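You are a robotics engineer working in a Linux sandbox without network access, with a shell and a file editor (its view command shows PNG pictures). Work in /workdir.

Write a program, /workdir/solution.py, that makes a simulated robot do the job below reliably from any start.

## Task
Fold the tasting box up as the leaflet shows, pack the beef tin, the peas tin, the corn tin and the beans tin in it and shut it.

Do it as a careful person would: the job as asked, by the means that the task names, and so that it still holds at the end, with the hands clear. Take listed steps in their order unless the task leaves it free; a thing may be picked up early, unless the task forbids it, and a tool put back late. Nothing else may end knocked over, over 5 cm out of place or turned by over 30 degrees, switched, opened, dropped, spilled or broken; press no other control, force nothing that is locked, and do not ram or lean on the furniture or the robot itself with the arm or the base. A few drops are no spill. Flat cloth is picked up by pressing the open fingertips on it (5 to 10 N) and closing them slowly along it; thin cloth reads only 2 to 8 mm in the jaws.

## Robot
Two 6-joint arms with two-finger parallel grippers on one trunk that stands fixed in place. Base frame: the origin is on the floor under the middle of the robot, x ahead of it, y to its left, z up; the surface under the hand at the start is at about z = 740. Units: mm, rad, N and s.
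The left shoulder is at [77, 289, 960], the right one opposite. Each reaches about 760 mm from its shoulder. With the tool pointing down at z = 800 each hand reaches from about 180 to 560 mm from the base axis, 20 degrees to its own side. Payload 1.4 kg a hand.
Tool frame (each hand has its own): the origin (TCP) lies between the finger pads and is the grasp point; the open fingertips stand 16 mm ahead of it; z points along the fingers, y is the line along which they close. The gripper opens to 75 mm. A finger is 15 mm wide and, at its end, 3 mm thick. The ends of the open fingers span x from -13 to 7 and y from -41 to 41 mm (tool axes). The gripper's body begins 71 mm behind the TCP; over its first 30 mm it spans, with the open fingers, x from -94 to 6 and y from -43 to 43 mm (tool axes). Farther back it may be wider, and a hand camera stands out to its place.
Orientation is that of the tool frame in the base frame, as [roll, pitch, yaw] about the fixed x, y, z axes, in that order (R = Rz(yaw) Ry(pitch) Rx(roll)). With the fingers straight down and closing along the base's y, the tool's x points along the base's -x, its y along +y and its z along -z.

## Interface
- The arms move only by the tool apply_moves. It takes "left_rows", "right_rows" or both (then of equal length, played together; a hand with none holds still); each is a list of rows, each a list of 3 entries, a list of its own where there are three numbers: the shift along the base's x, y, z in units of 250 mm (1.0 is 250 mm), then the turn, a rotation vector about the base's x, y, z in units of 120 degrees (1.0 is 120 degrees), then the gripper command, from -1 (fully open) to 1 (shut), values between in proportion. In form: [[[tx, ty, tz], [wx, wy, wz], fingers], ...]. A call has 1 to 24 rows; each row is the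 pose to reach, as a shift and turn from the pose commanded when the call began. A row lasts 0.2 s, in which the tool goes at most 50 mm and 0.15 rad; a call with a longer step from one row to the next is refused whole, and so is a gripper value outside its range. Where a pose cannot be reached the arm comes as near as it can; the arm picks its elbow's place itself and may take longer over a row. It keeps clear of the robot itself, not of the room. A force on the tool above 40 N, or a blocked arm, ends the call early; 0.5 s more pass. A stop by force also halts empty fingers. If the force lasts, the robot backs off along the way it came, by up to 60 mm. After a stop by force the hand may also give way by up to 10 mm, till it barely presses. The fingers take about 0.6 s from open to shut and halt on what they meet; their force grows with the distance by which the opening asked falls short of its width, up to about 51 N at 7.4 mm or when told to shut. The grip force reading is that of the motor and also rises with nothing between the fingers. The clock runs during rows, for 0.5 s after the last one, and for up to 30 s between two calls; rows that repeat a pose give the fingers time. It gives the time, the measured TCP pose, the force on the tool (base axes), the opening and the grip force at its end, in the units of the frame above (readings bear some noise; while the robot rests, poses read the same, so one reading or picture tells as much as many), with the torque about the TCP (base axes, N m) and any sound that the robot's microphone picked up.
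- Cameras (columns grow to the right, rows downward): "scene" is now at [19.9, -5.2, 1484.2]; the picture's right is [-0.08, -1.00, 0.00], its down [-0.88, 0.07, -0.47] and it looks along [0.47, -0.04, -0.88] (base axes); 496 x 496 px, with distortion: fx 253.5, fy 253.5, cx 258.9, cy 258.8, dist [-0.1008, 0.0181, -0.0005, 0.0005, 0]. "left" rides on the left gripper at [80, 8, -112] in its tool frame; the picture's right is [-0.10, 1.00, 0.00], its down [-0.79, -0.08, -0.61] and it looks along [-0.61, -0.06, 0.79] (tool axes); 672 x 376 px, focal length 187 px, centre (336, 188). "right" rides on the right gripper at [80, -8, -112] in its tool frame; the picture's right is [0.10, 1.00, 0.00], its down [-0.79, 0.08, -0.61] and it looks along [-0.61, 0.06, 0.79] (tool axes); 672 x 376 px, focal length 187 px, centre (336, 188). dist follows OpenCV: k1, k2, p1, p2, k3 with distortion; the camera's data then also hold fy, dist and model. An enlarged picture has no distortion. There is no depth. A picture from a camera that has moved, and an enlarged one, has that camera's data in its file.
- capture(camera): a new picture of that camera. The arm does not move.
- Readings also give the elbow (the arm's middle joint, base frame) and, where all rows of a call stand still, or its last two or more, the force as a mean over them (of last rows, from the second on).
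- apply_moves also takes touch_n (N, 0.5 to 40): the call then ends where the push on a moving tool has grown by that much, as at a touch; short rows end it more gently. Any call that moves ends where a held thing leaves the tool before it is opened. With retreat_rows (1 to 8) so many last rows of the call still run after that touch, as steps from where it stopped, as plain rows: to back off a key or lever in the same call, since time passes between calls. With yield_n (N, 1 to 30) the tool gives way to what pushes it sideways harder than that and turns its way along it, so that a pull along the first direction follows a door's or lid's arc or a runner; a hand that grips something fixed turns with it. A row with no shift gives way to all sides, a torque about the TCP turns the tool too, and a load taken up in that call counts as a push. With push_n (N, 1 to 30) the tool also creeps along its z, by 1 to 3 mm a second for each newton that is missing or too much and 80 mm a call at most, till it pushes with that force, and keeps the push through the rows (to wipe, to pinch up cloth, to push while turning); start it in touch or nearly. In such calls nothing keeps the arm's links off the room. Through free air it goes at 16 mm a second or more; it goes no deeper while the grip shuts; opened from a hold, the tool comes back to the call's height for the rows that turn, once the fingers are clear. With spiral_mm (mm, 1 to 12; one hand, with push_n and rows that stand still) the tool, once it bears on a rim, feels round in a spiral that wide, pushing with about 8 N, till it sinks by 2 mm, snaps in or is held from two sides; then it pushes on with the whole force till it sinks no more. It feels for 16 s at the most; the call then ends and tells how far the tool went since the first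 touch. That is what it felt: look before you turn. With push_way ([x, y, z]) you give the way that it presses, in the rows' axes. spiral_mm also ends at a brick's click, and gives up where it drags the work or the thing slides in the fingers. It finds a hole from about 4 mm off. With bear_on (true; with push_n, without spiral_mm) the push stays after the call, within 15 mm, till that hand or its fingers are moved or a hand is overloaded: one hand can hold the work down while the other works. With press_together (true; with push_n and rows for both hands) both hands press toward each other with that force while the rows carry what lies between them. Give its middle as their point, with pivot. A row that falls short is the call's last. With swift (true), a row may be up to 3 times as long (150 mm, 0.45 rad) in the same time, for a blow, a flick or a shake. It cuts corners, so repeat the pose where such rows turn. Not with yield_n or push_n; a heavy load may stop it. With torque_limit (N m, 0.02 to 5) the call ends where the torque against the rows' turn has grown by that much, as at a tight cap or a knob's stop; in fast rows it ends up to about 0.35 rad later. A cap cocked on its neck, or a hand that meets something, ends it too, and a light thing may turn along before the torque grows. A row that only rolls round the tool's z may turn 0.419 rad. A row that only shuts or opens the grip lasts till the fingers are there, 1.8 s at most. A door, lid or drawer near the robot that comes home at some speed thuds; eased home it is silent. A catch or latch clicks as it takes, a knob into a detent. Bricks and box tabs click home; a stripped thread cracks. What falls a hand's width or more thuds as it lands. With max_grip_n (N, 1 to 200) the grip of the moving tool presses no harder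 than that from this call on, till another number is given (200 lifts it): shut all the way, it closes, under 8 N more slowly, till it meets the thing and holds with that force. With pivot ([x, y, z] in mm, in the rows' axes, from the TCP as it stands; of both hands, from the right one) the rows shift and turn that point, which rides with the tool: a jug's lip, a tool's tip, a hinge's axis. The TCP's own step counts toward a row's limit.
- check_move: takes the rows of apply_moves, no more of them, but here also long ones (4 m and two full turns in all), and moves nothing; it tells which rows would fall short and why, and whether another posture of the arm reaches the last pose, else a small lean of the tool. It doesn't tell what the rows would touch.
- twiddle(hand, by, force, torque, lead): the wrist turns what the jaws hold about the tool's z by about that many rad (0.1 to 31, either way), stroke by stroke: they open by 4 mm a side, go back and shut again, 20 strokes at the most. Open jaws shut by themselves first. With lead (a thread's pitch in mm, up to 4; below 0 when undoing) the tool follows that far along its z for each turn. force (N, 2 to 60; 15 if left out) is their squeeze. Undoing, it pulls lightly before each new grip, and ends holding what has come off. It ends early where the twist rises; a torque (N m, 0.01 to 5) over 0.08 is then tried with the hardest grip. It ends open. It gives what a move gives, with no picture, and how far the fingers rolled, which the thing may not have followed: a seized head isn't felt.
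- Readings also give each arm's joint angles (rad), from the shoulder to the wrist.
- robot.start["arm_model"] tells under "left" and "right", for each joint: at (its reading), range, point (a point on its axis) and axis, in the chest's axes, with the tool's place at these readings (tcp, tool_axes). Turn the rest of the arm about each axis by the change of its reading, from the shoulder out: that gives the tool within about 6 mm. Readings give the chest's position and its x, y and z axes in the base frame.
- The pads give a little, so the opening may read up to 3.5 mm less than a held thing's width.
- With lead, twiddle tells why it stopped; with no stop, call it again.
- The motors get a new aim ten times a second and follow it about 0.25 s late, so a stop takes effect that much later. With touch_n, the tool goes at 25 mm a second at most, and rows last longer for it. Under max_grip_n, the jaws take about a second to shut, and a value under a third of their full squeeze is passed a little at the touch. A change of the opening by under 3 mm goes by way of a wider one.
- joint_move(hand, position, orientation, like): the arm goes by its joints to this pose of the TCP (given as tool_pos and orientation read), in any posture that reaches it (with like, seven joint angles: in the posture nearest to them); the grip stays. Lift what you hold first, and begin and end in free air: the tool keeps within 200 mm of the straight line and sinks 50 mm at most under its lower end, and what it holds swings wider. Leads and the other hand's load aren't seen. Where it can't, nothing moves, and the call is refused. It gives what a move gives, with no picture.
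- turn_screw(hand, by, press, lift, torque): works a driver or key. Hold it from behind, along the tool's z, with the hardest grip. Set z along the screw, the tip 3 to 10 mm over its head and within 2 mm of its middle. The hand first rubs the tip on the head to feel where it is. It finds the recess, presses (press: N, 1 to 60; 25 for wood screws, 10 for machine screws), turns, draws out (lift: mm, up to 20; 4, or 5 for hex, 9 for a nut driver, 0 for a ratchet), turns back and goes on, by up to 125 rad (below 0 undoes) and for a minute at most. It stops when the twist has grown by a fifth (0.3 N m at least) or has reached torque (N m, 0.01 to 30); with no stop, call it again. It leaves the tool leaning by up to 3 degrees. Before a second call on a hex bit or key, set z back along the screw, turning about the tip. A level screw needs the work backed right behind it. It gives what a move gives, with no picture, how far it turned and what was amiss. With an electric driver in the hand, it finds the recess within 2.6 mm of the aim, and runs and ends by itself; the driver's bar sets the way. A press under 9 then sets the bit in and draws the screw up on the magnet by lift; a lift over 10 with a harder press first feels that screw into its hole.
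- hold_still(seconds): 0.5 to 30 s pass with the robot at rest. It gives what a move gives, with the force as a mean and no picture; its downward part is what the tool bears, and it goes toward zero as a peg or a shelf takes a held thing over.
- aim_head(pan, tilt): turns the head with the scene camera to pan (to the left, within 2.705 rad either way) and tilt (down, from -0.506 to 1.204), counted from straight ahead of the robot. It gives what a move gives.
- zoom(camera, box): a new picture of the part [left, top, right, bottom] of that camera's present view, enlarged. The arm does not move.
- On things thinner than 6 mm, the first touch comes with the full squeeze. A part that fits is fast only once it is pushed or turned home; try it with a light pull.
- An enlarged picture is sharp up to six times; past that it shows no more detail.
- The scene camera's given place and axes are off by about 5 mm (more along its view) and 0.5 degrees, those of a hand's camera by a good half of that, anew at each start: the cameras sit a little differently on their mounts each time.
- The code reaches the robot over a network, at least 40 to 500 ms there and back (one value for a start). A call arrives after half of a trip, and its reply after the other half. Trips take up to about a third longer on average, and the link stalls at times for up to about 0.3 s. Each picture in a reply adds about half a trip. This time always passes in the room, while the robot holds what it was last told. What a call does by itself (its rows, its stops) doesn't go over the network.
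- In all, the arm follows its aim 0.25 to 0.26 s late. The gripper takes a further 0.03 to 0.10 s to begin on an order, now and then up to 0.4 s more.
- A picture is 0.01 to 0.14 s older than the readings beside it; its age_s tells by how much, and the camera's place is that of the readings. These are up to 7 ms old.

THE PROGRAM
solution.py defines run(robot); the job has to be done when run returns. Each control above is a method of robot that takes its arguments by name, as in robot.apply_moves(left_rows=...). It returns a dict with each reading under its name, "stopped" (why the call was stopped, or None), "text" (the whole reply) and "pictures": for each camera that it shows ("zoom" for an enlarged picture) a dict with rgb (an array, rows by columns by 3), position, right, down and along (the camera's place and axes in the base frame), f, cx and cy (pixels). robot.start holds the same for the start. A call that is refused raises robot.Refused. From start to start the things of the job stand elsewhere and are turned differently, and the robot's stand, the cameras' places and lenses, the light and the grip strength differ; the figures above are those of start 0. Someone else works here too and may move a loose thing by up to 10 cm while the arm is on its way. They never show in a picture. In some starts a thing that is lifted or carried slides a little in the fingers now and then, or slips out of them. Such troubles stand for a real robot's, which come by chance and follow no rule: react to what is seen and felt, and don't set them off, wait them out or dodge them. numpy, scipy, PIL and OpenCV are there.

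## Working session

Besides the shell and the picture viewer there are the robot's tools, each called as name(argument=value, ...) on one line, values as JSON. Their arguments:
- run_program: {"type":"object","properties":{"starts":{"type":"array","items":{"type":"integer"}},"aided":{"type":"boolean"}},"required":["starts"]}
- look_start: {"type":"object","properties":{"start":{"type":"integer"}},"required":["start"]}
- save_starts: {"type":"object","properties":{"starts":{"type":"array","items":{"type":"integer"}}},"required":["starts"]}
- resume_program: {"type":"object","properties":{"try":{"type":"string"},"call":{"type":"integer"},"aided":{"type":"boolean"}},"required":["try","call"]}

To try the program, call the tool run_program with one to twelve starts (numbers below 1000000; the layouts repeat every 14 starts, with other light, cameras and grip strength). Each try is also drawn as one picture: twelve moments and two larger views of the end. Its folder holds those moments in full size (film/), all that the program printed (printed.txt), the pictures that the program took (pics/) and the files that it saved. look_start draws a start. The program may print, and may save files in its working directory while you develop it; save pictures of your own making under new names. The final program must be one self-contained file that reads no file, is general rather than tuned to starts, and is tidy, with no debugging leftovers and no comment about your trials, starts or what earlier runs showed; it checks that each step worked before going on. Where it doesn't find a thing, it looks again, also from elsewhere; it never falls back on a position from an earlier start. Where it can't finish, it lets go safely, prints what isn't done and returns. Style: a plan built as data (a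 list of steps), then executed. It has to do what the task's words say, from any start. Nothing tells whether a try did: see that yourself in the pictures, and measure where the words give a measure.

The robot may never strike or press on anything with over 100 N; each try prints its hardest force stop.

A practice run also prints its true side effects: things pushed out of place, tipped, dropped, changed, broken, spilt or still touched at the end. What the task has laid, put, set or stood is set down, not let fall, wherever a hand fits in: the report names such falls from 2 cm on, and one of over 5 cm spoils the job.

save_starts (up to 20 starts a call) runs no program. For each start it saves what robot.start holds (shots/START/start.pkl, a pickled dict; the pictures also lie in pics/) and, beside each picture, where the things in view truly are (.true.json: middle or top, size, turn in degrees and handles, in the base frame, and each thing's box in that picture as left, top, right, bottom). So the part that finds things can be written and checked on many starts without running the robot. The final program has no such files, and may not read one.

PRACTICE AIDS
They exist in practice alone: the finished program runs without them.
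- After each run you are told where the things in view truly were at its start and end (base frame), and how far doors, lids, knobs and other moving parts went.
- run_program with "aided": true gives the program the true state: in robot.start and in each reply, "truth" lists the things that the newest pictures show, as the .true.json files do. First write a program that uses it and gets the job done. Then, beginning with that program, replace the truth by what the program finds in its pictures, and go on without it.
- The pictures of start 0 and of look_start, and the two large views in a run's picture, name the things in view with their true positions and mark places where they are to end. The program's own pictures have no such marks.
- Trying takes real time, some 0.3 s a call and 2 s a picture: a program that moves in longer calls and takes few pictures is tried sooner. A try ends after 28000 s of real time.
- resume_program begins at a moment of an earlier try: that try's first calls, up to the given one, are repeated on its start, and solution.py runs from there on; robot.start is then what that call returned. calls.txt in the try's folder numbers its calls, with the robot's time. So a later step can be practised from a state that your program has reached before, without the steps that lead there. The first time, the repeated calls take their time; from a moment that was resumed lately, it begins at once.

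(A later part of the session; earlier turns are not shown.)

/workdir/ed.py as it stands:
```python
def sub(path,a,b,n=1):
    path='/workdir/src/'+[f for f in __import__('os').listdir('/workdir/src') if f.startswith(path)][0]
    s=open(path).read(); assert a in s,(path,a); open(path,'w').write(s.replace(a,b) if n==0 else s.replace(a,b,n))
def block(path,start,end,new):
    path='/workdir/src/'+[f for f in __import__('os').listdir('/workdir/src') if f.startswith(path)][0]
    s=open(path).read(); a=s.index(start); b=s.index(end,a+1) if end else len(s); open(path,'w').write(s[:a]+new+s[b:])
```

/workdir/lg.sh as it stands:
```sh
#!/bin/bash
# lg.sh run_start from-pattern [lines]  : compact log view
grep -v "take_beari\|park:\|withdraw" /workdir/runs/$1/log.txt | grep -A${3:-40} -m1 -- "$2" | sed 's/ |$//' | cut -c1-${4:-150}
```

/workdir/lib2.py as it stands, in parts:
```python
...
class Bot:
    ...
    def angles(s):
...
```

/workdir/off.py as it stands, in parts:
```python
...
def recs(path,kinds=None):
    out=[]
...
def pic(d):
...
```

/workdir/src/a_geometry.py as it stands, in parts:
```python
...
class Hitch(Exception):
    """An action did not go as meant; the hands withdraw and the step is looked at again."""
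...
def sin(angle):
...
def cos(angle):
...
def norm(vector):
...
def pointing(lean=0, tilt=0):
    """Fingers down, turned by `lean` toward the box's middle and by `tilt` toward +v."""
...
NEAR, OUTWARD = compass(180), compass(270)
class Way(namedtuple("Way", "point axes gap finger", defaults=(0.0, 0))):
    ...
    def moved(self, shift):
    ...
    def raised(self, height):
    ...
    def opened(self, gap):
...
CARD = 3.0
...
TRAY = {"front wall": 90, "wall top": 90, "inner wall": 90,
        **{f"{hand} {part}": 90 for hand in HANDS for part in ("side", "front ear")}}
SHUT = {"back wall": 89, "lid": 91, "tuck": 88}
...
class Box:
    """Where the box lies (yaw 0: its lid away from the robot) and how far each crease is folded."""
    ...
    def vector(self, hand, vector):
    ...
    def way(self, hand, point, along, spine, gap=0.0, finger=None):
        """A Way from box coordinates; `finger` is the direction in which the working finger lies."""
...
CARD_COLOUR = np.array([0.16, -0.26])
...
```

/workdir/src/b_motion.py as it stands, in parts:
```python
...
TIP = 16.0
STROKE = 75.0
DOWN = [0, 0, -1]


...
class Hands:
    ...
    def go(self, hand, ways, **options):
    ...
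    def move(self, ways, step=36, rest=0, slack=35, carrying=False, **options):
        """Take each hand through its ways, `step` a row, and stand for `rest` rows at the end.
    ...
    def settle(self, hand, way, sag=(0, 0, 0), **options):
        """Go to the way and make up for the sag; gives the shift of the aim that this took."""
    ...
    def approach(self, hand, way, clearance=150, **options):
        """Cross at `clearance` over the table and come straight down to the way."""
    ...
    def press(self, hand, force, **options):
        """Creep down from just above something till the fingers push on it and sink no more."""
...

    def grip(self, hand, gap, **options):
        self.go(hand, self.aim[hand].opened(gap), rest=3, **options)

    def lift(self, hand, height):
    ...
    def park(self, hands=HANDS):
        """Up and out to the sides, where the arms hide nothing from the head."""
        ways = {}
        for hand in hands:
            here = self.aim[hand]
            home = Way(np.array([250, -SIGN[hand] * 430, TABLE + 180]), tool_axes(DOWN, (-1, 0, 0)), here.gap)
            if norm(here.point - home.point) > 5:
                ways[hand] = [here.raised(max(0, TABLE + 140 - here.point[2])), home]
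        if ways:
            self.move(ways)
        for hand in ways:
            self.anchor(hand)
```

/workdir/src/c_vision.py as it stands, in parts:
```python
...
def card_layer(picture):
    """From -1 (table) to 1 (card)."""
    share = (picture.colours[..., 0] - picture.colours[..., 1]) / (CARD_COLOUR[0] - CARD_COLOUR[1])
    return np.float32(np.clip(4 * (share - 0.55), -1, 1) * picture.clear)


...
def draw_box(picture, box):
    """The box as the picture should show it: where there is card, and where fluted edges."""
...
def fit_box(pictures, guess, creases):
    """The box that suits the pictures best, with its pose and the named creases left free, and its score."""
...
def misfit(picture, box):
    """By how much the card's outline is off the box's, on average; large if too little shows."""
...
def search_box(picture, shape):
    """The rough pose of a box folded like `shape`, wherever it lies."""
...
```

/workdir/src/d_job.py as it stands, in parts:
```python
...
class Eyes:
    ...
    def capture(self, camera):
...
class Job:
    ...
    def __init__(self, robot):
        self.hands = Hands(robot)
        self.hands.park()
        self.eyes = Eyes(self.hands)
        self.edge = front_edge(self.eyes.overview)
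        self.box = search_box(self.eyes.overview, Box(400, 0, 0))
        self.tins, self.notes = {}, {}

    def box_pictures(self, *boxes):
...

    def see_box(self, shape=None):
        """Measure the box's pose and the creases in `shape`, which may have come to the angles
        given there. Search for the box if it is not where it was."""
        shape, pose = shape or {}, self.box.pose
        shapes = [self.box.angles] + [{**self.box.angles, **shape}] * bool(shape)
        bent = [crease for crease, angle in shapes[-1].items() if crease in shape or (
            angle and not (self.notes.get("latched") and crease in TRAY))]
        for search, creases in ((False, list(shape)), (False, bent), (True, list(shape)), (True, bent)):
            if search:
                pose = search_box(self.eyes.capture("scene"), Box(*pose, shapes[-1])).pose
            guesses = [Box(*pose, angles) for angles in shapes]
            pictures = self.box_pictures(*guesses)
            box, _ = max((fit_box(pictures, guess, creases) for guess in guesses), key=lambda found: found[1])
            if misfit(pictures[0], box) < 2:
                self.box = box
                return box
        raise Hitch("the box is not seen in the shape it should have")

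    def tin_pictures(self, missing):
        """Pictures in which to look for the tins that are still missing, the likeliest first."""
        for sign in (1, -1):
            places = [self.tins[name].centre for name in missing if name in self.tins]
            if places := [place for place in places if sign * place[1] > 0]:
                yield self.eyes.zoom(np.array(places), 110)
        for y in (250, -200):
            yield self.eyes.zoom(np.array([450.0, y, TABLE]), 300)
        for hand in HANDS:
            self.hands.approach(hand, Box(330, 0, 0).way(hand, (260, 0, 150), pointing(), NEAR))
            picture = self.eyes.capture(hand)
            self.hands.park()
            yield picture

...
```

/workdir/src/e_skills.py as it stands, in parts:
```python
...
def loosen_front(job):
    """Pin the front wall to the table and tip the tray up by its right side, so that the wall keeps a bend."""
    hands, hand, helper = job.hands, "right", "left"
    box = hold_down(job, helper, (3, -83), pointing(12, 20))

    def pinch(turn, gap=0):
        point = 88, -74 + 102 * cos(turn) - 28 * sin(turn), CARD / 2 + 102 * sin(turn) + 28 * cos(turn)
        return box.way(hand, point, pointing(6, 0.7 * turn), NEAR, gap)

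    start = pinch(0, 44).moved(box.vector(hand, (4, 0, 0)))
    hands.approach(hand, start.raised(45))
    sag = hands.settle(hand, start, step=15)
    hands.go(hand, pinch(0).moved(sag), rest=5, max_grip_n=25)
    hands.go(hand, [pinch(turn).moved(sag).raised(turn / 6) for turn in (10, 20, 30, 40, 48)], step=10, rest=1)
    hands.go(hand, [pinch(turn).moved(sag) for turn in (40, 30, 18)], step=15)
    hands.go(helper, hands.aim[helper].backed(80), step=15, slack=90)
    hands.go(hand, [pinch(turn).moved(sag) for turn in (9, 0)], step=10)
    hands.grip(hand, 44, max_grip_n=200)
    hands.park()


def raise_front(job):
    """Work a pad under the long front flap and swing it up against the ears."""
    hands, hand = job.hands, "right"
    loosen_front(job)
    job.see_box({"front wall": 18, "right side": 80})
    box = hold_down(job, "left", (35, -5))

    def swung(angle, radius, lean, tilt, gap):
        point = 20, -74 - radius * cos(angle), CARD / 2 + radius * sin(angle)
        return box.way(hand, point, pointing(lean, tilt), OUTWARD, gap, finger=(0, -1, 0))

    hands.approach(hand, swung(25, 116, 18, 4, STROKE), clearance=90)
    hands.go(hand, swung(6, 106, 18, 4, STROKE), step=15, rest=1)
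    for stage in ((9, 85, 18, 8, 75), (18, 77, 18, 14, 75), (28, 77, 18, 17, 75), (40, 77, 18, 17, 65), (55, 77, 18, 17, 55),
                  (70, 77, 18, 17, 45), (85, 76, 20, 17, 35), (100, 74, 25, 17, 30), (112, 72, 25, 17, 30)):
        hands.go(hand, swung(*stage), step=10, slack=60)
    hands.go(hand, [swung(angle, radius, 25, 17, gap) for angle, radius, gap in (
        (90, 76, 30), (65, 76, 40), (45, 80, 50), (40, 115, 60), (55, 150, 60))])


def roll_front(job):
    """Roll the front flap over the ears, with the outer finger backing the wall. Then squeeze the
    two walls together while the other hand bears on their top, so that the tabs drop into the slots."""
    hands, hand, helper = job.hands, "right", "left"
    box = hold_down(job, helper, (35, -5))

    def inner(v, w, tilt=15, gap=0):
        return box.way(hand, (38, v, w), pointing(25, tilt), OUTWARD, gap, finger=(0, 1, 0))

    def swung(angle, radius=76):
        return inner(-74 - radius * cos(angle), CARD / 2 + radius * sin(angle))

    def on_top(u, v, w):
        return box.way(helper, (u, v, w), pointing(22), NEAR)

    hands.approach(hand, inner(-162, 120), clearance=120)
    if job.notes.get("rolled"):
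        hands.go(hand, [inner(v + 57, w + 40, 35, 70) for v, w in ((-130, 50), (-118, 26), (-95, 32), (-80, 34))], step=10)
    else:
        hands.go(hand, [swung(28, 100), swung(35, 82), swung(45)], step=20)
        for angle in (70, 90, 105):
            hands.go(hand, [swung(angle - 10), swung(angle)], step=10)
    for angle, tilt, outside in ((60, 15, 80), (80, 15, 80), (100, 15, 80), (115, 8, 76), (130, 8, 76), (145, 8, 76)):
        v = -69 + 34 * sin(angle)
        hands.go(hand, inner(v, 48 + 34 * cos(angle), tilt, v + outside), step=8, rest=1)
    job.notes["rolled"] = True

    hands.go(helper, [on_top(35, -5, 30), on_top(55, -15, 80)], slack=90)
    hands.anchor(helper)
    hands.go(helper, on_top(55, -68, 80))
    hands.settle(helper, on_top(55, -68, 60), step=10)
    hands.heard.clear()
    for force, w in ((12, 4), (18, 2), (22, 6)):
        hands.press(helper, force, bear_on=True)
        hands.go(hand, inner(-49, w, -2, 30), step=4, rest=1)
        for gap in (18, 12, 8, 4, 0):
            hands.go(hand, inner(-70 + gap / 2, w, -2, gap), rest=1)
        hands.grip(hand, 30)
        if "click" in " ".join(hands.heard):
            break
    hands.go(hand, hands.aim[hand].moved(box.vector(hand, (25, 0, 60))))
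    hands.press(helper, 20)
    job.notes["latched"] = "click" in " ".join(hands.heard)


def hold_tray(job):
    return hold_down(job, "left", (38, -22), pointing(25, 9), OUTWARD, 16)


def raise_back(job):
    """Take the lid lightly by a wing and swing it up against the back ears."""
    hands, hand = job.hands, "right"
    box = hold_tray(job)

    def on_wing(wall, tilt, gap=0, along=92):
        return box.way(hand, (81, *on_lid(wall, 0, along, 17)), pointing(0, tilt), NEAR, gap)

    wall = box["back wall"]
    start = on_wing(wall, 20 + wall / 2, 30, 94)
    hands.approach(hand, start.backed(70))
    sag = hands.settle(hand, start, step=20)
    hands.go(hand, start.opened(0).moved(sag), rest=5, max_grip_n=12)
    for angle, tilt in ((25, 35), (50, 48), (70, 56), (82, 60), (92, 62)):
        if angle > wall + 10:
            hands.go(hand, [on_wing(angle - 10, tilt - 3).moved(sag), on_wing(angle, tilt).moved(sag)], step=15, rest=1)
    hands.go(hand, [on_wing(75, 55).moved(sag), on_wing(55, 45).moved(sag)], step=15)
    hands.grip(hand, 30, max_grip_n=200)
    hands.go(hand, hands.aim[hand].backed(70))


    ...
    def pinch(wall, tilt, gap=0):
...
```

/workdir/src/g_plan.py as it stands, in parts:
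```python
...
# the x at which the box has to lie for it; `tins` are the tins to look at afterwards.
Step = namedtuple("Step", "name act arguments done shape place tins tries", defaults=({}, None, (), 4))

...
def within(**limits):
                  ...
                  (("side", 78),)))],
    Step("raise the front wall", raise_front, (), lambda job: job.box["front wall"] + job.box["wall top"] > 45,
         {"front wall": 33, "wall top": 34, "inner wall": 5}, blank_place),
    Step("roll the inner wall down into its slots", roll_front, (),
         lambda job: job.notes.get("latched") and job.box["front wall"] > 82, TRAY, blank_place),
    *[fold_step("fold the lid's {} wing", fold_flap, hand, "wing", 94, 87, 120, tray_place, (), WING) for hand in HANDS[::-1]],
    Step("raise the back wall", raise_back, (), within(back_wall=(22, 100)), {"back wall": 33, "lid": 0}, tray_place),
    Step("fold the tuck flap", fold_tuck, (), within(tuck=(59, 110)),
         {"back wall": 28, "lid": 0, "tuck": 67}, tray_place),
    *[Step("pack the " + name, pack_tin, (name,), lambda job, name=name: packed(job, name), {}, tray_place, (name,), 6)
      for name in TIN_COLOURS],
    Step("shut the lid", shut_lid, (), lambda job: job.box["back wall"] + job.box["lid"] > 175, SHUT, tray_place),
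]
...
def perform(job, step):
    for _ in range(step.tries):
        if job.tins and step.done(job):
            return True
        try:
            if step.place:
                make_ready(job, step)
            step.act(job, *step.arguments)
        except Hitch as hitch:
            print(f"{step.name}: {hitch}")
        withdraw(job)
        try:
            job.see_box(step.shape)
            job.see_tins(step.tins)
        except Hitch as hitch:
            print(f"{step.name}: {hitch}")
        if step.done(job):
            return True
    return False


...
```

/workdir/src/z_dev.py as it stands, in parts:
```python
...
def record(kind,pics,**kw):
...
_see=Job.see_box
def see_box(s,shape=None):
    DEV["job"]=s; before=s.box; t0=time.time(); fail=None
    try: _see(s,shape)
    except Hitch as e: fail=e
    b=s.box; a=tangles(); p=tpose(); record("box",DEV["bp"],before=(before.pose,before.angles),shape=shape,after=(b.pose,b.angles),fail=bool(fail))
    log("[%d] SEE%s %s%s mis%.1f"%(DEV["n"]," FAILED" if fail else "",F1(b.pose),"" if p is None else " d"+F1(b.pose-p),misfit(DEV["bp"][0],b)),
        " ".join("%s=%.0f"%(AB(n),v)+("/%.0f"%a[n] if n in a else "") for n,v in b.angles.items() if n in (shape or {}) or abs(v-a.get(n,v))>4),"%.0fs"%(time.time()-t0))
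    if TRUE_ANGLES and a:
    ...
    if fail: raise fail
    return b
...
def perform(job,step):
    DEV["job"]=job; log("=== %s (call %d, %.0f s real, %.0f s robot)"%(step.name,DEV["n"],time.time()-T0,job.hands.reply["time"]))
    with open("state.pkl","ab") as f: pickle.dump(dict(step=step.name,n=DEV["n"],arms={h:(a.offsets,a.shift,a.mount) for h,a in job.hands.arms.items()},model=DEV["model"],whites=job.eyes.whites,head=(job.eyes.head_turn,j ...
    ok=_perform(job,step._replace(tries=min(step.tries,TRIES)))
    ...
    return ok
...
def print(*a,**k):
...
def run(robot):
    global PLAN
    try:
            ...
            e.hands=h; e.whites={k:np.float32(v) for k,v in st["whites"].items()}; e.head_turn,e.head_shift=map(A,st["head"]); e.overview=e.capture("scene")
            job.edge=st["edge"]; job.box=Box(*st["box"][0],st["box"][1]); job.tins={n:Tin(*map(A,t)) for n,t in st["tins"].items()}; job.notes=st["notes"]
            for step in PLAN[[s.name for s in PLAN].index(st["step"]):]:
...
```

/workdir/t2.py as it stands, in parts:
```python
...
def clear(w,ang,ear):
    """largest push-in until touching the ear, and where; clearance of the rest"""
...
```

```bash
cd /workdir; ./lg.sh 068_start2 "=== raise the back" 200 160 | grep -v "hold_down"; cat runs/068_start3/printed.txt | tail -30
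```

```text
=== raise the back wall (call 708, 1142 s real, 786 s robot)
[715] SEE [339.2,1.0,0.1] d[-1.8,-3.0,0.1] mis0.5  1s
[717] raise_back:1279 r p[80,189,86] e[-1,-2,2] F[3,-4,0] o30
[719] raise_back:1280 r p[81,213,21] e[0,-2,2] F[3,-7,1] o30
[721] raise_back:1280 r p[81,216,19] e[0,-1,2] F[2,-7,1] o30
[723] raise_back:1281 r p[82,217,19] e[0,0,2] F[4,-5,2] o3 | RW=90 box[342,4,0]
[725] raise_back:1284 r p[85,195,70] e[3,0,-3] F[-2,6,-4] o2 | LID=4 box[341,2,0]
[727] raise_back:1284 r p[85,152,113] e[4,0,-4] F[-1,5,-3] o2
[729] raise_back:1284 r p[85,107,132] e[4,-1,-4] F[0,5,-3] o2 | LID=2
[731] raise_back:1284 r p[85,79,135] e[4,0,-4] F[-1,5,-4] o2 | BW=77
[733] raise_back:1284 r p[85,54,135] e[4,0,-3] F[-1,4,-3] o2 | BW=87 LID=-0
[735] raise_back:1285 r p[83,140,123] e[2,-2,0] F[1,-4,1] o2 | LID=8 box[349,1,2]
[737] raise_back:1286 r p[82,139,123] e[1,-2,0] F[0,1,0] o30 | LID=-0
[739] raise_back:1287 r p[75,97,174] e[-6,5,2] F[-2,2,1] o30 | BW=31
[746] SEE [348.8,-3.8,2.1] d[-0.2,-3.8,0.1] mis0.5 BW=37/31 LID=-8/-0 RW=96/91 3s
=== fold the tuck flap (call 746, 1219 s real, 830 s robot)
[753] SEE [348.0,-2.5,2.3] d[-1.0,-2.5,0.3] mis0.4  1s
[755] fold_tuck:1304 r p[57,221,148] e[3,-1,1] F[0,0,1] o75
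[757] fold_tuck:1305 r p[32,245,86] e[2,-2,0] F[4,-7,-1] o75
[759] fold_tuck:1306 r p[28,90,197] e[-2,13,3] F[1,0,4] o36 | BW=75 LID=9 TK=2
[761] fold_tuck:1308 r p[29,98,196] e[-1,6,3] F[3,-3,-1] o24 | LID=7 box[350,-1,2]
[763] fold_tuck:1308 r p[32,89,189] e[1,1,-2] F[-3,6,2] o24 | BW=78
[765] fold_tuck:1308 r p[29,94,196] e[0,3,1] F[3,-5,-2] o24
[767] fold_tuck:1309 r p[30,93,197] e[0,1,2] F[3,-4,0] o2 | TK=6
[769] fold_tuck:1311 r p[29,117,190] e[0,2,1] F[-1,4,4] o2 | LID=12 TK=32
[771] fold_tuck:1311 r p[29,152,174] e[0,2,2] F[-3,5,2] o2 | LID=8 TK=64
[773] fold_tuck:1311 r p[30,180,152] e[1,1,3] F[0,-1,3] o2 | LID=6 TK=87
[775] fold_tuck:1311 r p[31,198,134] e[2,1,4] F[-2,1,3] o2 | TK=102
[777] fold_tuck:1311 r p[31,205,123] e[1,0,4] F[-3,0,2] o2 | LID=4 TK=115
[779] fold_tuck:1311 r p[30,212,111] e[0,1,3] F[-1,1,3] o2 | TK=126
[781] fold_tuck:1312 r p[29,211,110] e[0,0,2] F[0,0,2] o70 | LID=-1 TK=64
[783] fold_tuck:1314 r p[44,196,173] e[1,1,4] F[0,0,-2] o70
[790] SEE [350.5,-5.5,1.9] d[0.5,-3.5,-0.1] mis0.4 BW=21/79 LID=6/-1 TK=62/64 5s
=== pack the beef tin (call 790, 1303 s real, 878 s robot)
[791] TIN beef scene [421,271,39] d[-3.2,-5.0,0.0,0.0]
[791] TIN peas scene [488,404,113] d[-4.5,-6.5,0.0,1.0]
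[792] TIN corn scene [484,-232,46] d[-2.5,-3.2,0.0,0.5]
[792] TIN beans scene [495,-383,90] d[-2.0,-1.8,0.0,1.5]
[794] pack_tin:1391 l p[-273,78,66] e[1,-1,2] F[0,-1,1] o75 | BW=29
[795] TIN beef left [418,272,40] d[-5.5,-4.0,0.0,0.5]
[797] pack_tin:1396 l p[-275,76,33] e[0,-1,2] F[0,-1,2] o75
[799] pack_tin:1396 l p[-275,76,31] e[0,-2,1] F[0,-3,0] o75
[801] pack_tin:1397 l p[-275,78,9] e[0,0,1] F[-1,-1,1] o75
[803] pack_tin:1398 l p[-274,78,8] e[0,0,1] F[0,0,4] o51
[805] pack_tin:1403 l p[-36,27,72] e[2,-1,0] F[-2,-3,0] o51 | beef[378,33,60]
   seat [-2.5,-0.0,3.7] pitch 1.5
[808] pack_tin:1411 l p[-38,27,70] e[2,-1,0] F[-4,-3,0] o51
[810] pack_tin:1411 l p[-39,28,70] e[2,-1,0] F[0,0,0] o51 | beef[379,37,58]
[812] pack_tin:1412 l p[-41,26,46] e[0,-2,2] F[0,1,1] o51 | beef[377,39,34]
[814] pack_tin:1413 l p[-40,36,42] e[1,-1,0] F[-3,-3,0] o51 | beef[387,38,30]
[816] put_down:1378 l p[-40,36,28] e[1,-2,2] F[0,-1,0] o51 | beef[387,38,16]
[818] put_down:1379 l p[-40,36,15] e[1,-1,-11] F[0,-2,5] o51 | LBE=87 beef[387,38,4]
[820] put_down:1379 l p[-40,36,15] e[0,0,0] F[2,1,4] o51
[822] put_down:1382 l p[-40,37,13] e[0,0,-2] F[-2,-1,1] o57 | LBE=83 box[354,0,1]
[824] put_down:1383 l p[-40,38,78] e[0,2,-7] F[1,-1,-2] o57
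[831] SEE [354.0,-3.8,0.7] d[0.0,-3.8,-0.3] mis0.3 BW=20/29 LID=9/-1 6s
[832] TIN beef scene [387,36,91] d[-2.0,-4.0,0.0,0.0]
=== pack the peas tin (call 832, 1377 s real, 922 s robot)
[833] TIN peas scene [488,404,112] d[-4.2,-6.5,0.0,0.5]
[834] TIN corn scene [484,-232,46] d[-2.5,-3.2,0.0,0.5]
[834] TIN beans scene [495,-383,90] d[-2.0,-1.8,0.0,1.5]
[836] pack_tin:1391 l p[-406,140,66] e[0,-1,2] F[0,-1,2] o73
[837] TIN peas left [488,408,112] d[-4.5,-2.0,0.0,0.0]
[839] pack_tin:1396 l p[-409,140,34] e[1,-1,3] F[1,1,1] o73
[841] pack_tin:1396 l p[-410,139,31] e[1,-2,2] F[0,-3,1] o73
[843] pack_tin:1397 l p[-410,140,10] e[1,-1,3] F[0,0,1] o73
[845] pack_tin:1398 l p[-410,140,9] e[1,-1,2] F[0,-4,3] o51
[847] pack_tin:1403 l p[-36,-25,73] e[2,1,1] F[0,0,1] o51 | peas[330,36,61]
   seat [0.8,0.0,3.9] pitch -0.4
[850] pack_tin:1411 l p[-36,-26,71] e[0,0,1] F[-1,0,1] o51
[852] pack_tin:1412 l p[-37,-27,46] e[0,-1,2] F[1,0,1] o51 | peas[328,38,35]
[854] pack_tin:1413 l p[-36,-26,44] e[0,0,2] F[-1,-1,2] o51
[856] pack_tin:1413 l p[-36,-26,42] e[1,0,2] F[0,0,1] o51 | peas[329,37,31]
[858] put_down:1378 l p[-36,-27,28] e[1,-1,2] F[-1,0,2] o51 | peas[328,37,17]
[860] put_down:1379 l p[-37,-27,14] e[1,-1,-12] F[-3,-3,5] o51 | peas[328,38,3]
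[862] put_down:1379 l p[-37,-26,14] e[0,1,0] F[0,1,6] o51
[864] put_down:1382 l p[-36,-26,13] e[0,0,-1] F[0,0,2] o57 | beef[392,40,3]
[866] put_down:1383 l p[-34,-23,77] e[2,3,-7] F[1,0,-2] o57
[872] SEE [352.5,-3.8,0.7] d[-0.5,-3.8,-0.3] mis0.7  1s
[873] TIN peas scene [326,34,90] d[-2.0,-4.0,0.0,0.0]
=== pack the corn tin (call 873, 1434 s real, 966 s robot)
[874] TIN corn scene [484,-232,46] d[-2.2,-3.2,0.0,0.5]
[874] TIN beans scene [495,-383,90] d[-2.0,-1.8,0.0,1.5]
[876] pack_tin:1391 r p[229,127,66] e[-1,-1,2] F[0,-2,2] o74
[877] TIN corn right [482,-236,46] d[-4.5,-7.5,0.0,1.0]
[879] pack_tin:1396 r p[233,125,34] e[-1,-1,3] F[0,0,1] o74
[881] pack_tin:1396 r p[234,125,30] e[-1,-3,2] F[1,-5,1] o74
[883] pack_tin:1397 r p[234,127,9] e[-1,0,3] F[-1,-1,3] o74
[885] pack_tin:1398 r p[233,127,9] e[-2,0,3] F[-1,1,4] o51
[887] pack_tin:1403 r p[35,27,73] e[-2,-1,1] F[0,1,0] o51 | corn[380,-32,61]
   seat [-0.5,0.0,3.2] pitch -1.1
[890] pack_tin:1411 r p[39,26,68] e[1,-2,-1] F[-5,3,-1] o51 | corn[379,-36,56]
[892] pack_tin:1411 r p[37,29,70] e[-1,0,0] F[2,-2,-1] o51
[894] pack_tin:1412 r p[38,29,47] e[0,-1,3] F[0,0,2] o51 | corn[383,-36,35]
[896] pack_tin:1413 r p[37,40,43] e[0,2,1] F[3,-4,-1] o51 | RBE=92 corn[394,-35,32]
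[898] pack_tin:1413 r p[39,37,42] e[0,1,1] F[-1,1,1] o51
[900] put_down:1378 r p[40,35,27] e[2,-1,2] F[3,-3,1] o51 | corn[390,-39,16]
[902] put_down:1379 r p[40,36,15] e[2,0,-11] F[-2,1,5] o51 | RBE=89 corn[390,-38,3]
[904] put_down:1379 r p[40,35,15] e[0,0,0] F[0,0,5] o51
[906] put_down:1382 r p[40,36,15] e[0,0,1] F[1,-1,0] o57 | RBE=83
[908] put_down:1383 r p[37,37,77] e[-2,2,-8] F[0,0,-2] o57
[914] SEE [354.8,-5.0,1.6] d[-0.2,-4.0,-0.4] mis0.7 RBE=93/83 1s
[915] TIN corn scene [390,-42,91] d[-2.2,-3.0,0.0,0.0]
=== pack the beans tin (call 915, 1491 s real, 1005 s robot)
[916] TIN beans scene [496,-383,90] d[-1.5,-1.8,0.0,0.5]
[918] pack_tin:1391 r p[382,129,67] e[0,-2,3] F[0,-1,2] o73
[919] TIN beans right [494,-382,90] d[-3.0,-0.5,0.0,1.0]
[921] pack_tin:1396 r p[381,128,33] e[0,-1,2] F[1,-1,2] o73
[923] pack_tin:1396 r p[381,129,31] e[1,-2,2] F[0,-4,0] o73
[925] pack_tin:1397 r p[381,130,10] e[1,-1,2] F[0,-2,2] o73
[927] pack_tin:1398 r p[380,130,9] e[0,-1,2] F[1,0,3] o51
[929] pack_tin:1403 r p[125,12,70] e[-2,-3,-2] F[-2,1,-2] o51 | beans[372,-122,58]
[931] pack_tin:1403 r p[35,-26,72] e[-3,-1,0] F[-1,1,0] o51 | beans[330,-34,59]
   seat [-2.0,0.0,5.7] pitch 0.0
[934] pack_tin:1411 r p[38,-27,71] e[-2,-1,-1] F[0,1,-1] o51
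[936] pack_tin:1411 r p[40,-27,70] e[-1,-2,-2] F[-3,2,-1] o51 | beans[328,-39,56]
[938] pack_tin:1412 r p[41,-27,49] e[0,-3,2] F[0,-1,1] o51 | beans[328,-39,36]
[940] pack_tin:1413 r p[40,-27,46] e[-1,-2,2] F[1,0,1] o51
[942] pack_tin:1413 r p[40,-27,44] e[0,-3,1] F[3,-3,0] o51 | beans[329,-39,31]
[944] put_down:1378 r p[40,-25,30] e[-1,-1,2] F[0,0,2] o51 | beans[331,-38,17]
[946] put_down:1379 r p[40,-26,16] e[0,-2,-11] F[2,-2,5] o51 | beans[330,-39,4]
[948] put_down:1379 r p[41,-26,16] e[0,0,0] F[2,-2,5] o51
[950] put_down:1382 r p[40,-26,17] e[-1,0,1] F[0,-1,0] o57 | box[354,-2,1]
[952] put_down:1383 r p[38,-23,80] e[-2,3,-6] F[0,0,-2] o57
[958] SEE [353.5,-5.2,1.3] d[-0.5,-3.2,0.3] mis0.6  1s
[959] TIN beans scene [328,-43,91] d[-2.5,-3.0,0.0,0.0]
=== shut the lid (call 959, 1549 s real, 1050 s robot)
[961] shut_lid:1447 r p[34,247,150] e[2,-2,2] F[1,1,2] o0
[963] shut_lid:1448 r p[10,272,100] e[0,3,4] F[1,-2,1] o0
[965] shut_lid:1448 r p[12,266,89] e[2,-1,-4] F[-2,4,-1] o0 | BW=27 TK=69
[967] shut_lid:1448 r p[9,271,98] e[1,0,-1] F[1,-2,0] o0 | TK=64
[969] shut_lid:1449 r p[10,241,113] e[0,1,-3] F[-4,8,0] o0 | BW=32 TK=71
[971] shut_lid:1452 r p[10,183,160] e[0,1,-3] F[-3,6,1] o0 | LBE=86 RBE=86 BW=50 LID=2
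[973] shut_lid:1452 r p[10,140,184] e[0,2,-2] F[-2,5,2] o0 | BW=62 LID=4
[975] shut_lid:1452 r p[9,98,198] e[-1,3,-1] F[-1,3,1] o15 | LBE=88 RBE=88 BW=72 LID=7 TK=80
[977] shut_lid:1452 r p[9,58,197] e[-1,1,-1] F[-2,4,2] o30 | BW=84 LID=8 TK=82
[979] shut_lid:1452 r p[9,27,188] e[-1,1,1] F[-1,3,2] o40 | LBE=90 RBE=90 BW=90 LID=14 TK=85
[980] SEE [353.0,-5.0,0.7] d[0.0,-4.0,-0.3] mis0.4 BW=83/90 LID=24/14 TK=64/85 LBE=83/90 RBE=83/90 3s
[982] shut_lid:1452 r p[9,-5,166] e[-1,0,0] F[-2,4,1] o40 | LID=26 TK=87
[984] shut_lid:1452 r p[9,-31,136] e[-1,-1,-1] F[-2,1,2] o41 | LID=42
[986] shut_lid:1452 r p[10,-45,110] e[0,-2,1] F[1,0,2] o41 | LID=56 TK=82
[987] SEE [353.0,-6.0,0.5] d[-1.0,-5.0,-0.5] mis0.1 BW=93/90 LID=52/56 3s
[989] shut_lid:1458 l p[0,89,15] e[0,-3,1] F[-3,-2,2] o0
[991] shut_lid:1459 l p[1,90,10] e[1,4,0] F[1,4,1] o0
[993] shut_lid:1459 l p[1,90,10] e[2,7,0] F[2,4,0] o0
[995] shut_lid:1459 l p[1,89,10] e[3,10,1] F[2,6,-1] o0 | TK=83
[997] shut_lid:1460 l p[3,95,-1] e[5,16,-10] F[-1,3,9] o0 | box[352,-1,1]
[998] SEE [351.8,-5.5,0.7] d[-0.2,-4.5,-0.3] mis0.3  1s
[1000] shut_lid:1467 r p[8,-50,95] e[2,-1,1] F[1,-1,2] o40 | LID=63 TK=79
[1002] shut_lid:1467 r p[8,-48,88] e[2,-3,0] F[1,-3,2] o40 | LID=67 TK=84
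[1004] shut_lid:1467 r p[8,-45,88] e[2,-3,-2] F[3,-4,1] o40 | TK=89
[1006] shut_lid:1467 r p[9,-42,82] e[3,-8,-2] F[2,-5,3] o40 | LID=69 TK=96
[1008] shut_lid:1467 r p[9,-37,83] e[3,-8,-3] F[3,-6,1] o40 | TK=108
[1010] shut_lid:1467 r p[8,-38,83] e[2,-7,-2] F[0,-1,3] o40
[1012] shut_lid:1467 r p[9,-42,69] e[3,-9,-2] F[0,-4,4] o40 | LID=76 TK=103
[1014] shut_lid:1467 r p[9,-41,68] e[3,-11,-4] F[2,-7,4] o40
[1016] shut_lid:1467 r p[9,-44,59] e[3,-10,-3] F[1,-4,3] o40 | LID=81 TK=100
[1018] shut_lid:1473 r p[8,-45,57] e[0,-4,-3] F[-2,1,1] o40
[1020] shut_lid:1476 l p[-60,110,74] e[-4,-11,-16] F[2,3,-1] o0 | LID=86 TK=92
[1024] SEE [352.2,-6.0,0.9] d[-0.8,-5.0,-0.1] mis1.4 LID=83/86 TK=84/91 2s
[1026] shut_lid:1480 r p[7,-41,63] e[-3,7,4] F[1,-1,1] o40 | LID=84 box[358,-1,1] beef[397,40,3] peas[332,38,3] corn[397,-38,3]
[1028] shut_lid:1480 r p[7,-40,66] e[-3,8,3] F[2,-2,2] o40
[1030] shut_lid:1480 r p[7,-39,67] e[-3,8,1] F[1,-2,2] o40 | LID=86
[1032] shut_lid:1480 r p[8,-38,67] e[-2,4,0] F[1,-3,1] o40 | LID=88 TK=90
[1034] shut_lid:1480 r p[9,-39,62] e[-1,2,1] F[2,-3,1] o40 | LID=91 TK=88
[1036] shut_lid:1482 r p[9,-39,60] e[-1,2,3] F[0,-1,2] o40
[1038] shut_lid:1482 r p[9,-39,57] e[-1,1,3] F[0,-2,4] o40 | LID=93 TK=86
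[1040] shut_lid:1482 r p[9,-40,54] e[-1,1,3] F[0,-1,4] o40
[1042] shut_lid:1485 r p[9,-42,73] e[-1,-1,-3] F[-1,1,-2] o40
[1048] SEE [358.2,-4.0,1.3] d[0.2,-3.0,0.3] mis0.6 BW=90/90 LID=86/95 TK=91/85 3s
!! The box is folded, packed and shut.
spent {'apply_moves': 1177, 'joint_move': 60, 'aim_head': 1, 'capture': 14, 'zoom': 84, 'check_move': 2} cpu 116
END call 1048, 1693 s real {'LFE': 90, 'LS': 90, 'LBE': 90, 'RFE': 90, 'RS': 90, 'RBE': 90, 'FW': 89, 'WT': 87, 'IW': 92, 'BW': 90, 'RW': 91, 'LID': 95, 'LW': 9
roll the inner wall down into its slots: stopped in row 3 (right hand): the force on the tool passed its limit at 46 N (the readings are from after the stop); the commanded pose is now the measured one
roll the inner wall down into its slots: stopped in row 2 (right hand): the force on the tool passed its limit at 44 N (the readings are from after the stop); the commanded pose is now the measured one
Not done: roll the inner wall down into its slots; fold the lid's right wing; fold the lid's left wing; raise the back wall; fold the tuck flap; pack the beef tin; pack the peas tin; pack the corn tin; pack the beans tin; shut the lid
```

```bash
cd /workdir; cat > p1.py <<'EOF'
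from ed import *
# grip with force; park lifts the limit
sub('b','''    def grip(self, hand, gap, **options):
        self.go(hand, self.aim[hand].opened(gap), rest=3, **options)
''','''    def grip(self, hand, gap, force=FULL_GRIP):
        self.go(hand, self.aim[hand].opened(gap), rest=3, max_grip_n=force)
''')
sub('b','STROKE = 75.0\n','STROKE = 75.0\nFULL_GRIP = 200\n')
sub('b','            self.move(ways)\n        for hand in ways:','            self.move(ways, max_grip_n=FULL_GRIP)\n        for hand in ways:')
sub('g','hands.grip(hand, 30, max_grip_n=200)','hands.grip(hand, 30)')
sub('e','''    hands.go(hand, pinch(0).moved(sag), rest=5, max_grip_n=25)
    hands.go(hand, [pinch(turn).moved(sag).raised(turn / 6) for turn in (10, 20, 30, 40, 48)], step=10, rest=1)
''','''    hands.go(hand, pinch(0, 16).moved(sag), rest=1)
    hands.grip(hand, 0, force=28)
    hands.go(hand, [pinch(turn).moved(sag).raised(turn / 6) for turn in (10, 20, 30, 40, 48)],
             step=10, rest=1, carrying=True)
''')
sub('e','    hands.grip(hand, 44, max_grip_n=200)\n','    hands.grip(hand, 44)\n')
sub('e','''    hands.go(hand, start.opened(0).moved(sag), rest=5, max_grip_n=12)
''','''    hands.grip(hand, 0, force=12)
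''')
sub('e','hands.grip(hand, 30, max_grip_n=200)','hands.grip(hand, 30)')
sub('e','''(70, 77, 18, 17, 45), (85, 76, 20, 17, 35), (100, 74, 25, 17, 30), (112, 72, 25, 17, 30)):''','''(70, 77, 18, 17, 45), (85, 76, 20, 17, 35), (98, 74, 25, 17, 30)):''')
sub('e','''        (90, 76, 30), (65, 76, 40),''','''        (80, 76, 30), (65, 76, 40),''')
block('e','def roll_front(job):','def hold_tray(job):','''def hold_side(job):
    """Pinch the left side upright, where its end stops the front wall, and pin the box by it."""
    hands, hand, box = job.hands, "left", job.box
    astride = box.way(hand, (91, -5, 22), pointing(), NEAR, 44)
    hands.approach(hand, astride.raised(50))
    if norm(job.see_box().pose - box.pose) > 8:
        raise Hitch("the box has been moved")
    sag = hands.settle(hand, astride, step=15)
    hands.go(hand, box.way(hand, (86, -5, 22), pointing(-2), NEAR, 14).moved(sag), rest=1)
    hands.grip(hand, 0)
    hands.press(hand, 20, bear_on=True)
    return job.see_box({"left side": 90})


def roll_front(job):
    """Roll the front flap over the ears, with the outer finger backing the wall. Then squeeze the
    two walls together while the other hand bears on their top, so that the tabs drop into the slots."""
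    hands, hand, helper = job.hands, "right", "left"
    hold_side(job)

    def inner(u, v, w, tilt=15, gap=0):
        return job.box.way(hand, (u, v, w), pointing(27, tilt), OUTWARD, gap, finger=(0, 1, 0))

    def swung(angle, radius=83):
        return inner(0, -74 - radius * cos(angle), CARD / 2 + radius * sin(angle))

    def on_top(u, v, w):
        return job.box.way(helper, (u, v, w), pointing(22), NEAR)

    hands.approach(hand, inner(0, -170, 120), clearance=120)
    hands.go(hand, [swung(22, 108), swung(26, 88), swung(40)], step=20)
    for angle in (60, 80, 100):
        hands.go(hand, [swung(angle - 10), swung(angle)], step=10)
    hands.go(hand, inner(0, -47, 79), step=8, rest=1)
    for u, angle, radius, tilt, outside in ((0, 60, 38, 15, 80), (0, 80, 38, 15, 80), (5, 100, 36, 15, 80),
                                            (15, 115, 34, 8, 76), (25, 130, 34, 8, 76), (35, 145, 34, 8, 76)):
        v = -69 + radius * sin(angle)
        hands.go(hand, inner(u, v, 48 + radius * cos(angle), tilt, v + outside), step=8, rest=1)

    hands.go(helper, hands.aim[helper].raised(3), step=4, slack=90)
    hands.grip(helper, 30)
    hands.lift(helper, 65)
    job.box.angles.update(TRAY)
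    job.see_box()
    hands.go(helper, on_top(60, -68, 80))
    hands.settle(helper, on_top(60, -68, 60), step=10)
    hands.heard.clear()
    for force, w in ((12, 4), (18, 2), (22, 6)):
        hands.press(helper, force, bear_on=True)
        hands.go(hand, inner(35, -49, w, -2, 30), step=4, rest=1)
        for gap in (18, 12, 8, 4, 0):
            hands.go(hand, inner(35, -70 + gap / 2, w, -2, gap), rest=1)
        hands.grip(hand, 30)
        if "click" in " ".join(hands.heard):
            break
    hands.go(hand, hands.aim[hand].moved(job.box.vector(hand, (25, 0, 60))))
    hands.press(helper, 20)
    if "click" in " ".join(hands.heard):
        job.locked = TRAY


''')
sub('d','        self.tins, self.notes = {}, {}\n','        self.tins, self.notes, self.locked = {}, {}, {}\n')
block('d','    def see_box(self, shape=None):','    def tin_pictures','''    def side_view(self):
        """The box from low on its right, where a lid that stands ajar shows against the table."""
        self.hands.approach("right", self.box.way("right", (180, -20, 70), pointing(15), OUTWARD))
        picture = self.eyes.capture("right")
        self.hands.park()
        return picture

    def see_box(self, shape=None, views=()):
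        """Measure the box's pose and the creases in `shape`, which may have come to the angles
        given there. Search for the box if it is not where it was."""
        shape = {crease: angle for crease, angle in (shape or {}).items() if crease not in self.locked}
        shapes = [self.box.angles] + [{**self.box.angles, **shape}] * bool(shape)
        bent = [crease for crease, angle in shapes[-1].items() if crease in shape or angle and crease not in self.locked]
        pose = self.box.pose
        for search, creases in ((False, list(shape)), (False, bent), (True, list(shape)), (True, bent)):
            if search:
                pose = search_box(self.eyes.capture("scene"), Box(*pose, shapes[-1])).pose
            guesses = [Box(*pose, angles) for angles in shapes]
            pictures = self.box_pictures(*guesses) + list(views)
            box, _ = max((fit_box(pictures, guess, creases) for guess in guesses), key=lambda found: found[1])
            if misfit(pictures[0], box) < 2:
                self.box = box
                return box
        raise Hitch("the box is not seen in the shape it should have")

''')
sub('g','''Step = namedtuple("Step", "name act arguments done shape place tins tries", defaults=({}, None, (), 4))''',
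'''Step = namedtuple("Step", "name act arguments done shape place tins tries aside", defaults=({}, None, (), 4, False))''')
sub('g','''lambda job: job.box["front wall"] + job.box["wall top"] > 45,
         {"front wall": 33, "wall top": 34, "inner wall": 5}, blank_place),''','''within(front_wall=(32, 100)), {"front wall": 43}, blank_place),''')
sub('g','''roll_front, (),
         lambda job: job.notes.get("latched") and job.box["front wall"] > 82, TRAY, blank_place),''','''roll_front, (), lambda job: bool(job.locked),
         {"front wall": 58, "wall top": 40, "inner wall": 30}, blank_place, aside=True),''')
sub('g','''{"back wall": 33, "lid": 0}''','''{"back wall": 31}''')
sub('g','''within(tuck=(59, 110)),
         {"back wall": 28, "lid": 0, "tuck": 67}, tray_place),''','''within(tuck=(54, 110)), {"back wall": 28, "tuck": 65}, tray_place),''')
sub('g','''job.box["lid"] > 175, SHUT, tray_place),''','''job.box["lid"] > 175, SHUT, tray_place,
         aside=True),''')
sub('g','job.see_box(step.shape)','job.see_box(step.shape, [job.side_view()] if step.aside else [])')
sub('z','def see_box(s,shape=None):','def see_box(s,shape=None,views=()):')
sub('z','try: _see(s,shape)','try: _see(s,shape,views)')
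sub('z','record("box",DEV["bp"],','record("box",DEV["bp"]+list(views),')
sub('z','notes=job.notes),f)','notes=job.notes,locked=job.locked),f)')
sub('z','job.notes=st["notes"]','job.notes=st["notes"]; job.locked=st.get("locked",{})')
EOF
python3 p1.py && grep -n "max_grip_n\|notes" src/[a-y]*.py; cat > v1.py <<'EOF'
from off import *
R=recs('runs/068_start2/rec.pkl',['box'])
import numpy as np
for r in R[-12::3]:
    p=pic(r['pics'][0]); b=Box(*r['after'][0],r['after'][1]); card,_=draw_box(p,b); m=cv2.erode(card,np.ones((7,7)))>200
    c=p.colours[m&(p.clear>0)]; print(r['n'],np.percentile(c,[1,10,50,90,99],axis=0).T.round(2).tolist())
EOF
python3 v1.py
```

```text
src/b_motion.py:213:        self.go(hand, self.aim[hand].opened(gap), rest=3, max_grip_n=force)
src/b_motion.py:228:            self.move(ways, max_grip_n=FULL_GRIP)
src/d_job.py:117:        self.tins, self.notes, self.locked = {}, {}, {}
src/e_skills.py:24:    job.notes["views used"] = used
src/e_skills.py:216:    if crease in job.notes and job.box[crease] > 60:
src/e_skills.py:217:        overfold = job.notes[crease] + min(8, flap.rest - job.box[crease])
src/e_skills.py:241:    job.notes[crease] = angle
src/g_plan.py:30:    Step("take the bearings of the hands", take_bearings, (), lambda job: job.notes.get("views used", 0) >= 8),
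746 [[0.13, 0.14, 0.15, 0.17, 0.2], [-0.32, -0.27, -0.25, -0.23, -0.21]]
831 [[0.0, 0.14, 0.15, 0.18, 0.97], [-0.33, -0.28, -0.25, -0.22, 0.0]]
958 [[-0.57, -0.0, 0.15, 0.19, 0.96], [-1.2, -0.3, -0.24, -0.01, 0.43]]
998 [[-0.23, 0.15, 0.17, 0.24, 0.29], [-0.5, -0.4, -0.28, -0.25, -0.18]]
```

```bash
cd /workdir; cat > p2.py <<'EOF'
from ed import *
sub('e','''    hands.go(hand, [swung(22, 108), swung(26, 88), swung(40)], step=20)
    for angle in (60, 80, 100):
        hands.go(hand, [swung(angle - 10), swung(angle)], step=10)
    hands.go(hand, inner(0, -47, 79), step=8, rest=1)
''','''    if job.notes.get("rolled"):
        hands.go(hand, [inner(0, v + 57, w + 40, 35, 70) for v, w in ((-130, 50), (-118, 26), (-95, 32), (-80, 34))],
                 step=10)
    else:
        hands.go(hand, [swung(22, 108), swung(26, 88), swung(40)], step=20)
        for angle in (60, 80, 100):
            hands.go(hand, [swung(angle - 10), swung(angle)], step=10)
        hands.go(hand, inner(0, -47, 79), step=8, rest=1)
''')
sub('e','''tilt, v + outside), step=8, rest=1)

''','''tilt, v + outside), step=8, rest=1)
    job.notes["rolled"] = True

''')
sub('c','''    """From -1 (table) to 1 (card)."""
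    share = (picture.colours[..., 0] - picture.colours[..., 1]) / (CARD_COLOUR[0] - CARD_COLOUR[1])
    return np.float32(np.clip(4 * (share - 0.55), -1, 1) * picture.clear)''','''    """From -1 (table) to 1 (card); 0 on the red and the yellow tin."""
    red, blue = picture.colours[..., 0], picture.colours[..., 1]
    share = (red - blue) / (CARD_COLOUR[0] - CARD_COLOUR[1])
    return np.float32(np.clip(4 * (share - 0.55), -1, 1) * picture.clear * (red < 0.55) * (blue > -0.75))''')
EOF
python3 p2.py && ./mk.py TRIES=3 cals=1 && sed -n '/^def hold_side/,/^def hold_tray/p' src/e_skills.py | head -50
```

```text
def hold_side(job):
    """Pinch the left side upright, where its end stops the front wall, and pin the box by it."""
    hands, hand, box = job.hands, "left", job.box
    astride = box.way(hand, (91, -5, 22), pointing(), NEAR, 44)
    hands.approach(hand, astride.raised(50))
    if norm(job.see_box().pose - box.pose) > 8:
        raise Hitch("the box has been moved")
    sag = hands.settle(hand, astride, step=15)
    hands.go(hand, box.way(hand, (86, -5, 22), pointing(-2), NEAR, 14).moved(sag), rest=1)
    hands.grip(hand, 0)
    hands.press(hand, 20, bear_on=True)
    return job.see_box({"left side": 90})


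def roll_front(job):
    """Roll the front flap over the ears, with the outer finger backing the wall. Then squeeze the
    two walls together while the other hand bears on their top, so that the tabs drop into the slots."""
    hands, hand, helper = job.hands, "right", "left"
    hold_side(job)

    def inner(u, v, w, tilt=15, gap=0):
        return job.box.way(hand, (u, v, w), pointing(27, tilt), OUTWARD, gap, finger=(0, 1, 0))

    def swung(angle, radius=83):
        return inner(0, -74 - radius * cos(angle), CARD / 2 + radius * sin(angle))

    def on_top(u, v, w):
        return job.box.way(helper, (u, v, w), pointing(22), NEAR)

    hands.approach(hand, inner(0, -170, 120), clearance=120)
    if job.notes.get("rolled"):
        hands.go(hand, [inner(0, v + 57, w + 40, 35, 70) for v, w in ((-130, 50), (-118, 26), (-95, 32), (-80, 34))],
                 step=10)
    else:
        hands.go(hand, [swung(22, 108), swung(26, 88), swung(40)], step=20)
        for angle in (60, 80, 100):
            hands.go(hand, [swung(angle - 10), swung(angle)], step=10)
        hands.go(hand, inner(0, -47, 79), step=8, rest=1)
    for u, angle, radius, tilt, outside in ((0, 60, 38, 15, 80), (0, 80, 38, 15, 80), (5, 100, 36, 15, 80),
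                                            (15, 115, 34, 8, 76), (25, 130, 34, 8, 76), (35, 145, 34, 8, 76)):
        v = -69 + radius * sin(angle)
        hands.go(hand, inner(u, v, 48 + radius * cos(angle), tilt, v + outside), step=8, rest=1)
    job.notes["rolled"] = True

    hands.go(helper, hands.aim[helper].raised(3), step=4, slack=90)
    hands.grip(helper, 30)
    hands.lift(helper, 65)
    job.box.angles.update(TRAY)
    job.see_box()
    hands.go(helper, on_top(60, -68, 80))
```

```bash
cd /workdir; cat > p3.py <<'EOF'
from ed import *
sub('e','''        return inner(0, -74 - radius * cos(angle), CARD / 2 + radius * sin(angle))''','''        return inner(np.clip(75 - angle, 0, 35), -74 - radius * cos(angle), CARD / 2 + radius * sin(angle))''')
sub('e','inner(0, -170, 120), clearance=120)','inner(35, -165, 120), clearance=120)')
sub('e','[inner(0, v + 57, w + 40, 35, 70) for','[inner(20, v + 57, w + 40, 35, 70) for')
EOF
python3 p3.py && ./mk.py TRIES=3 cals=1 CHECK=True
```

```text
(no output)
```

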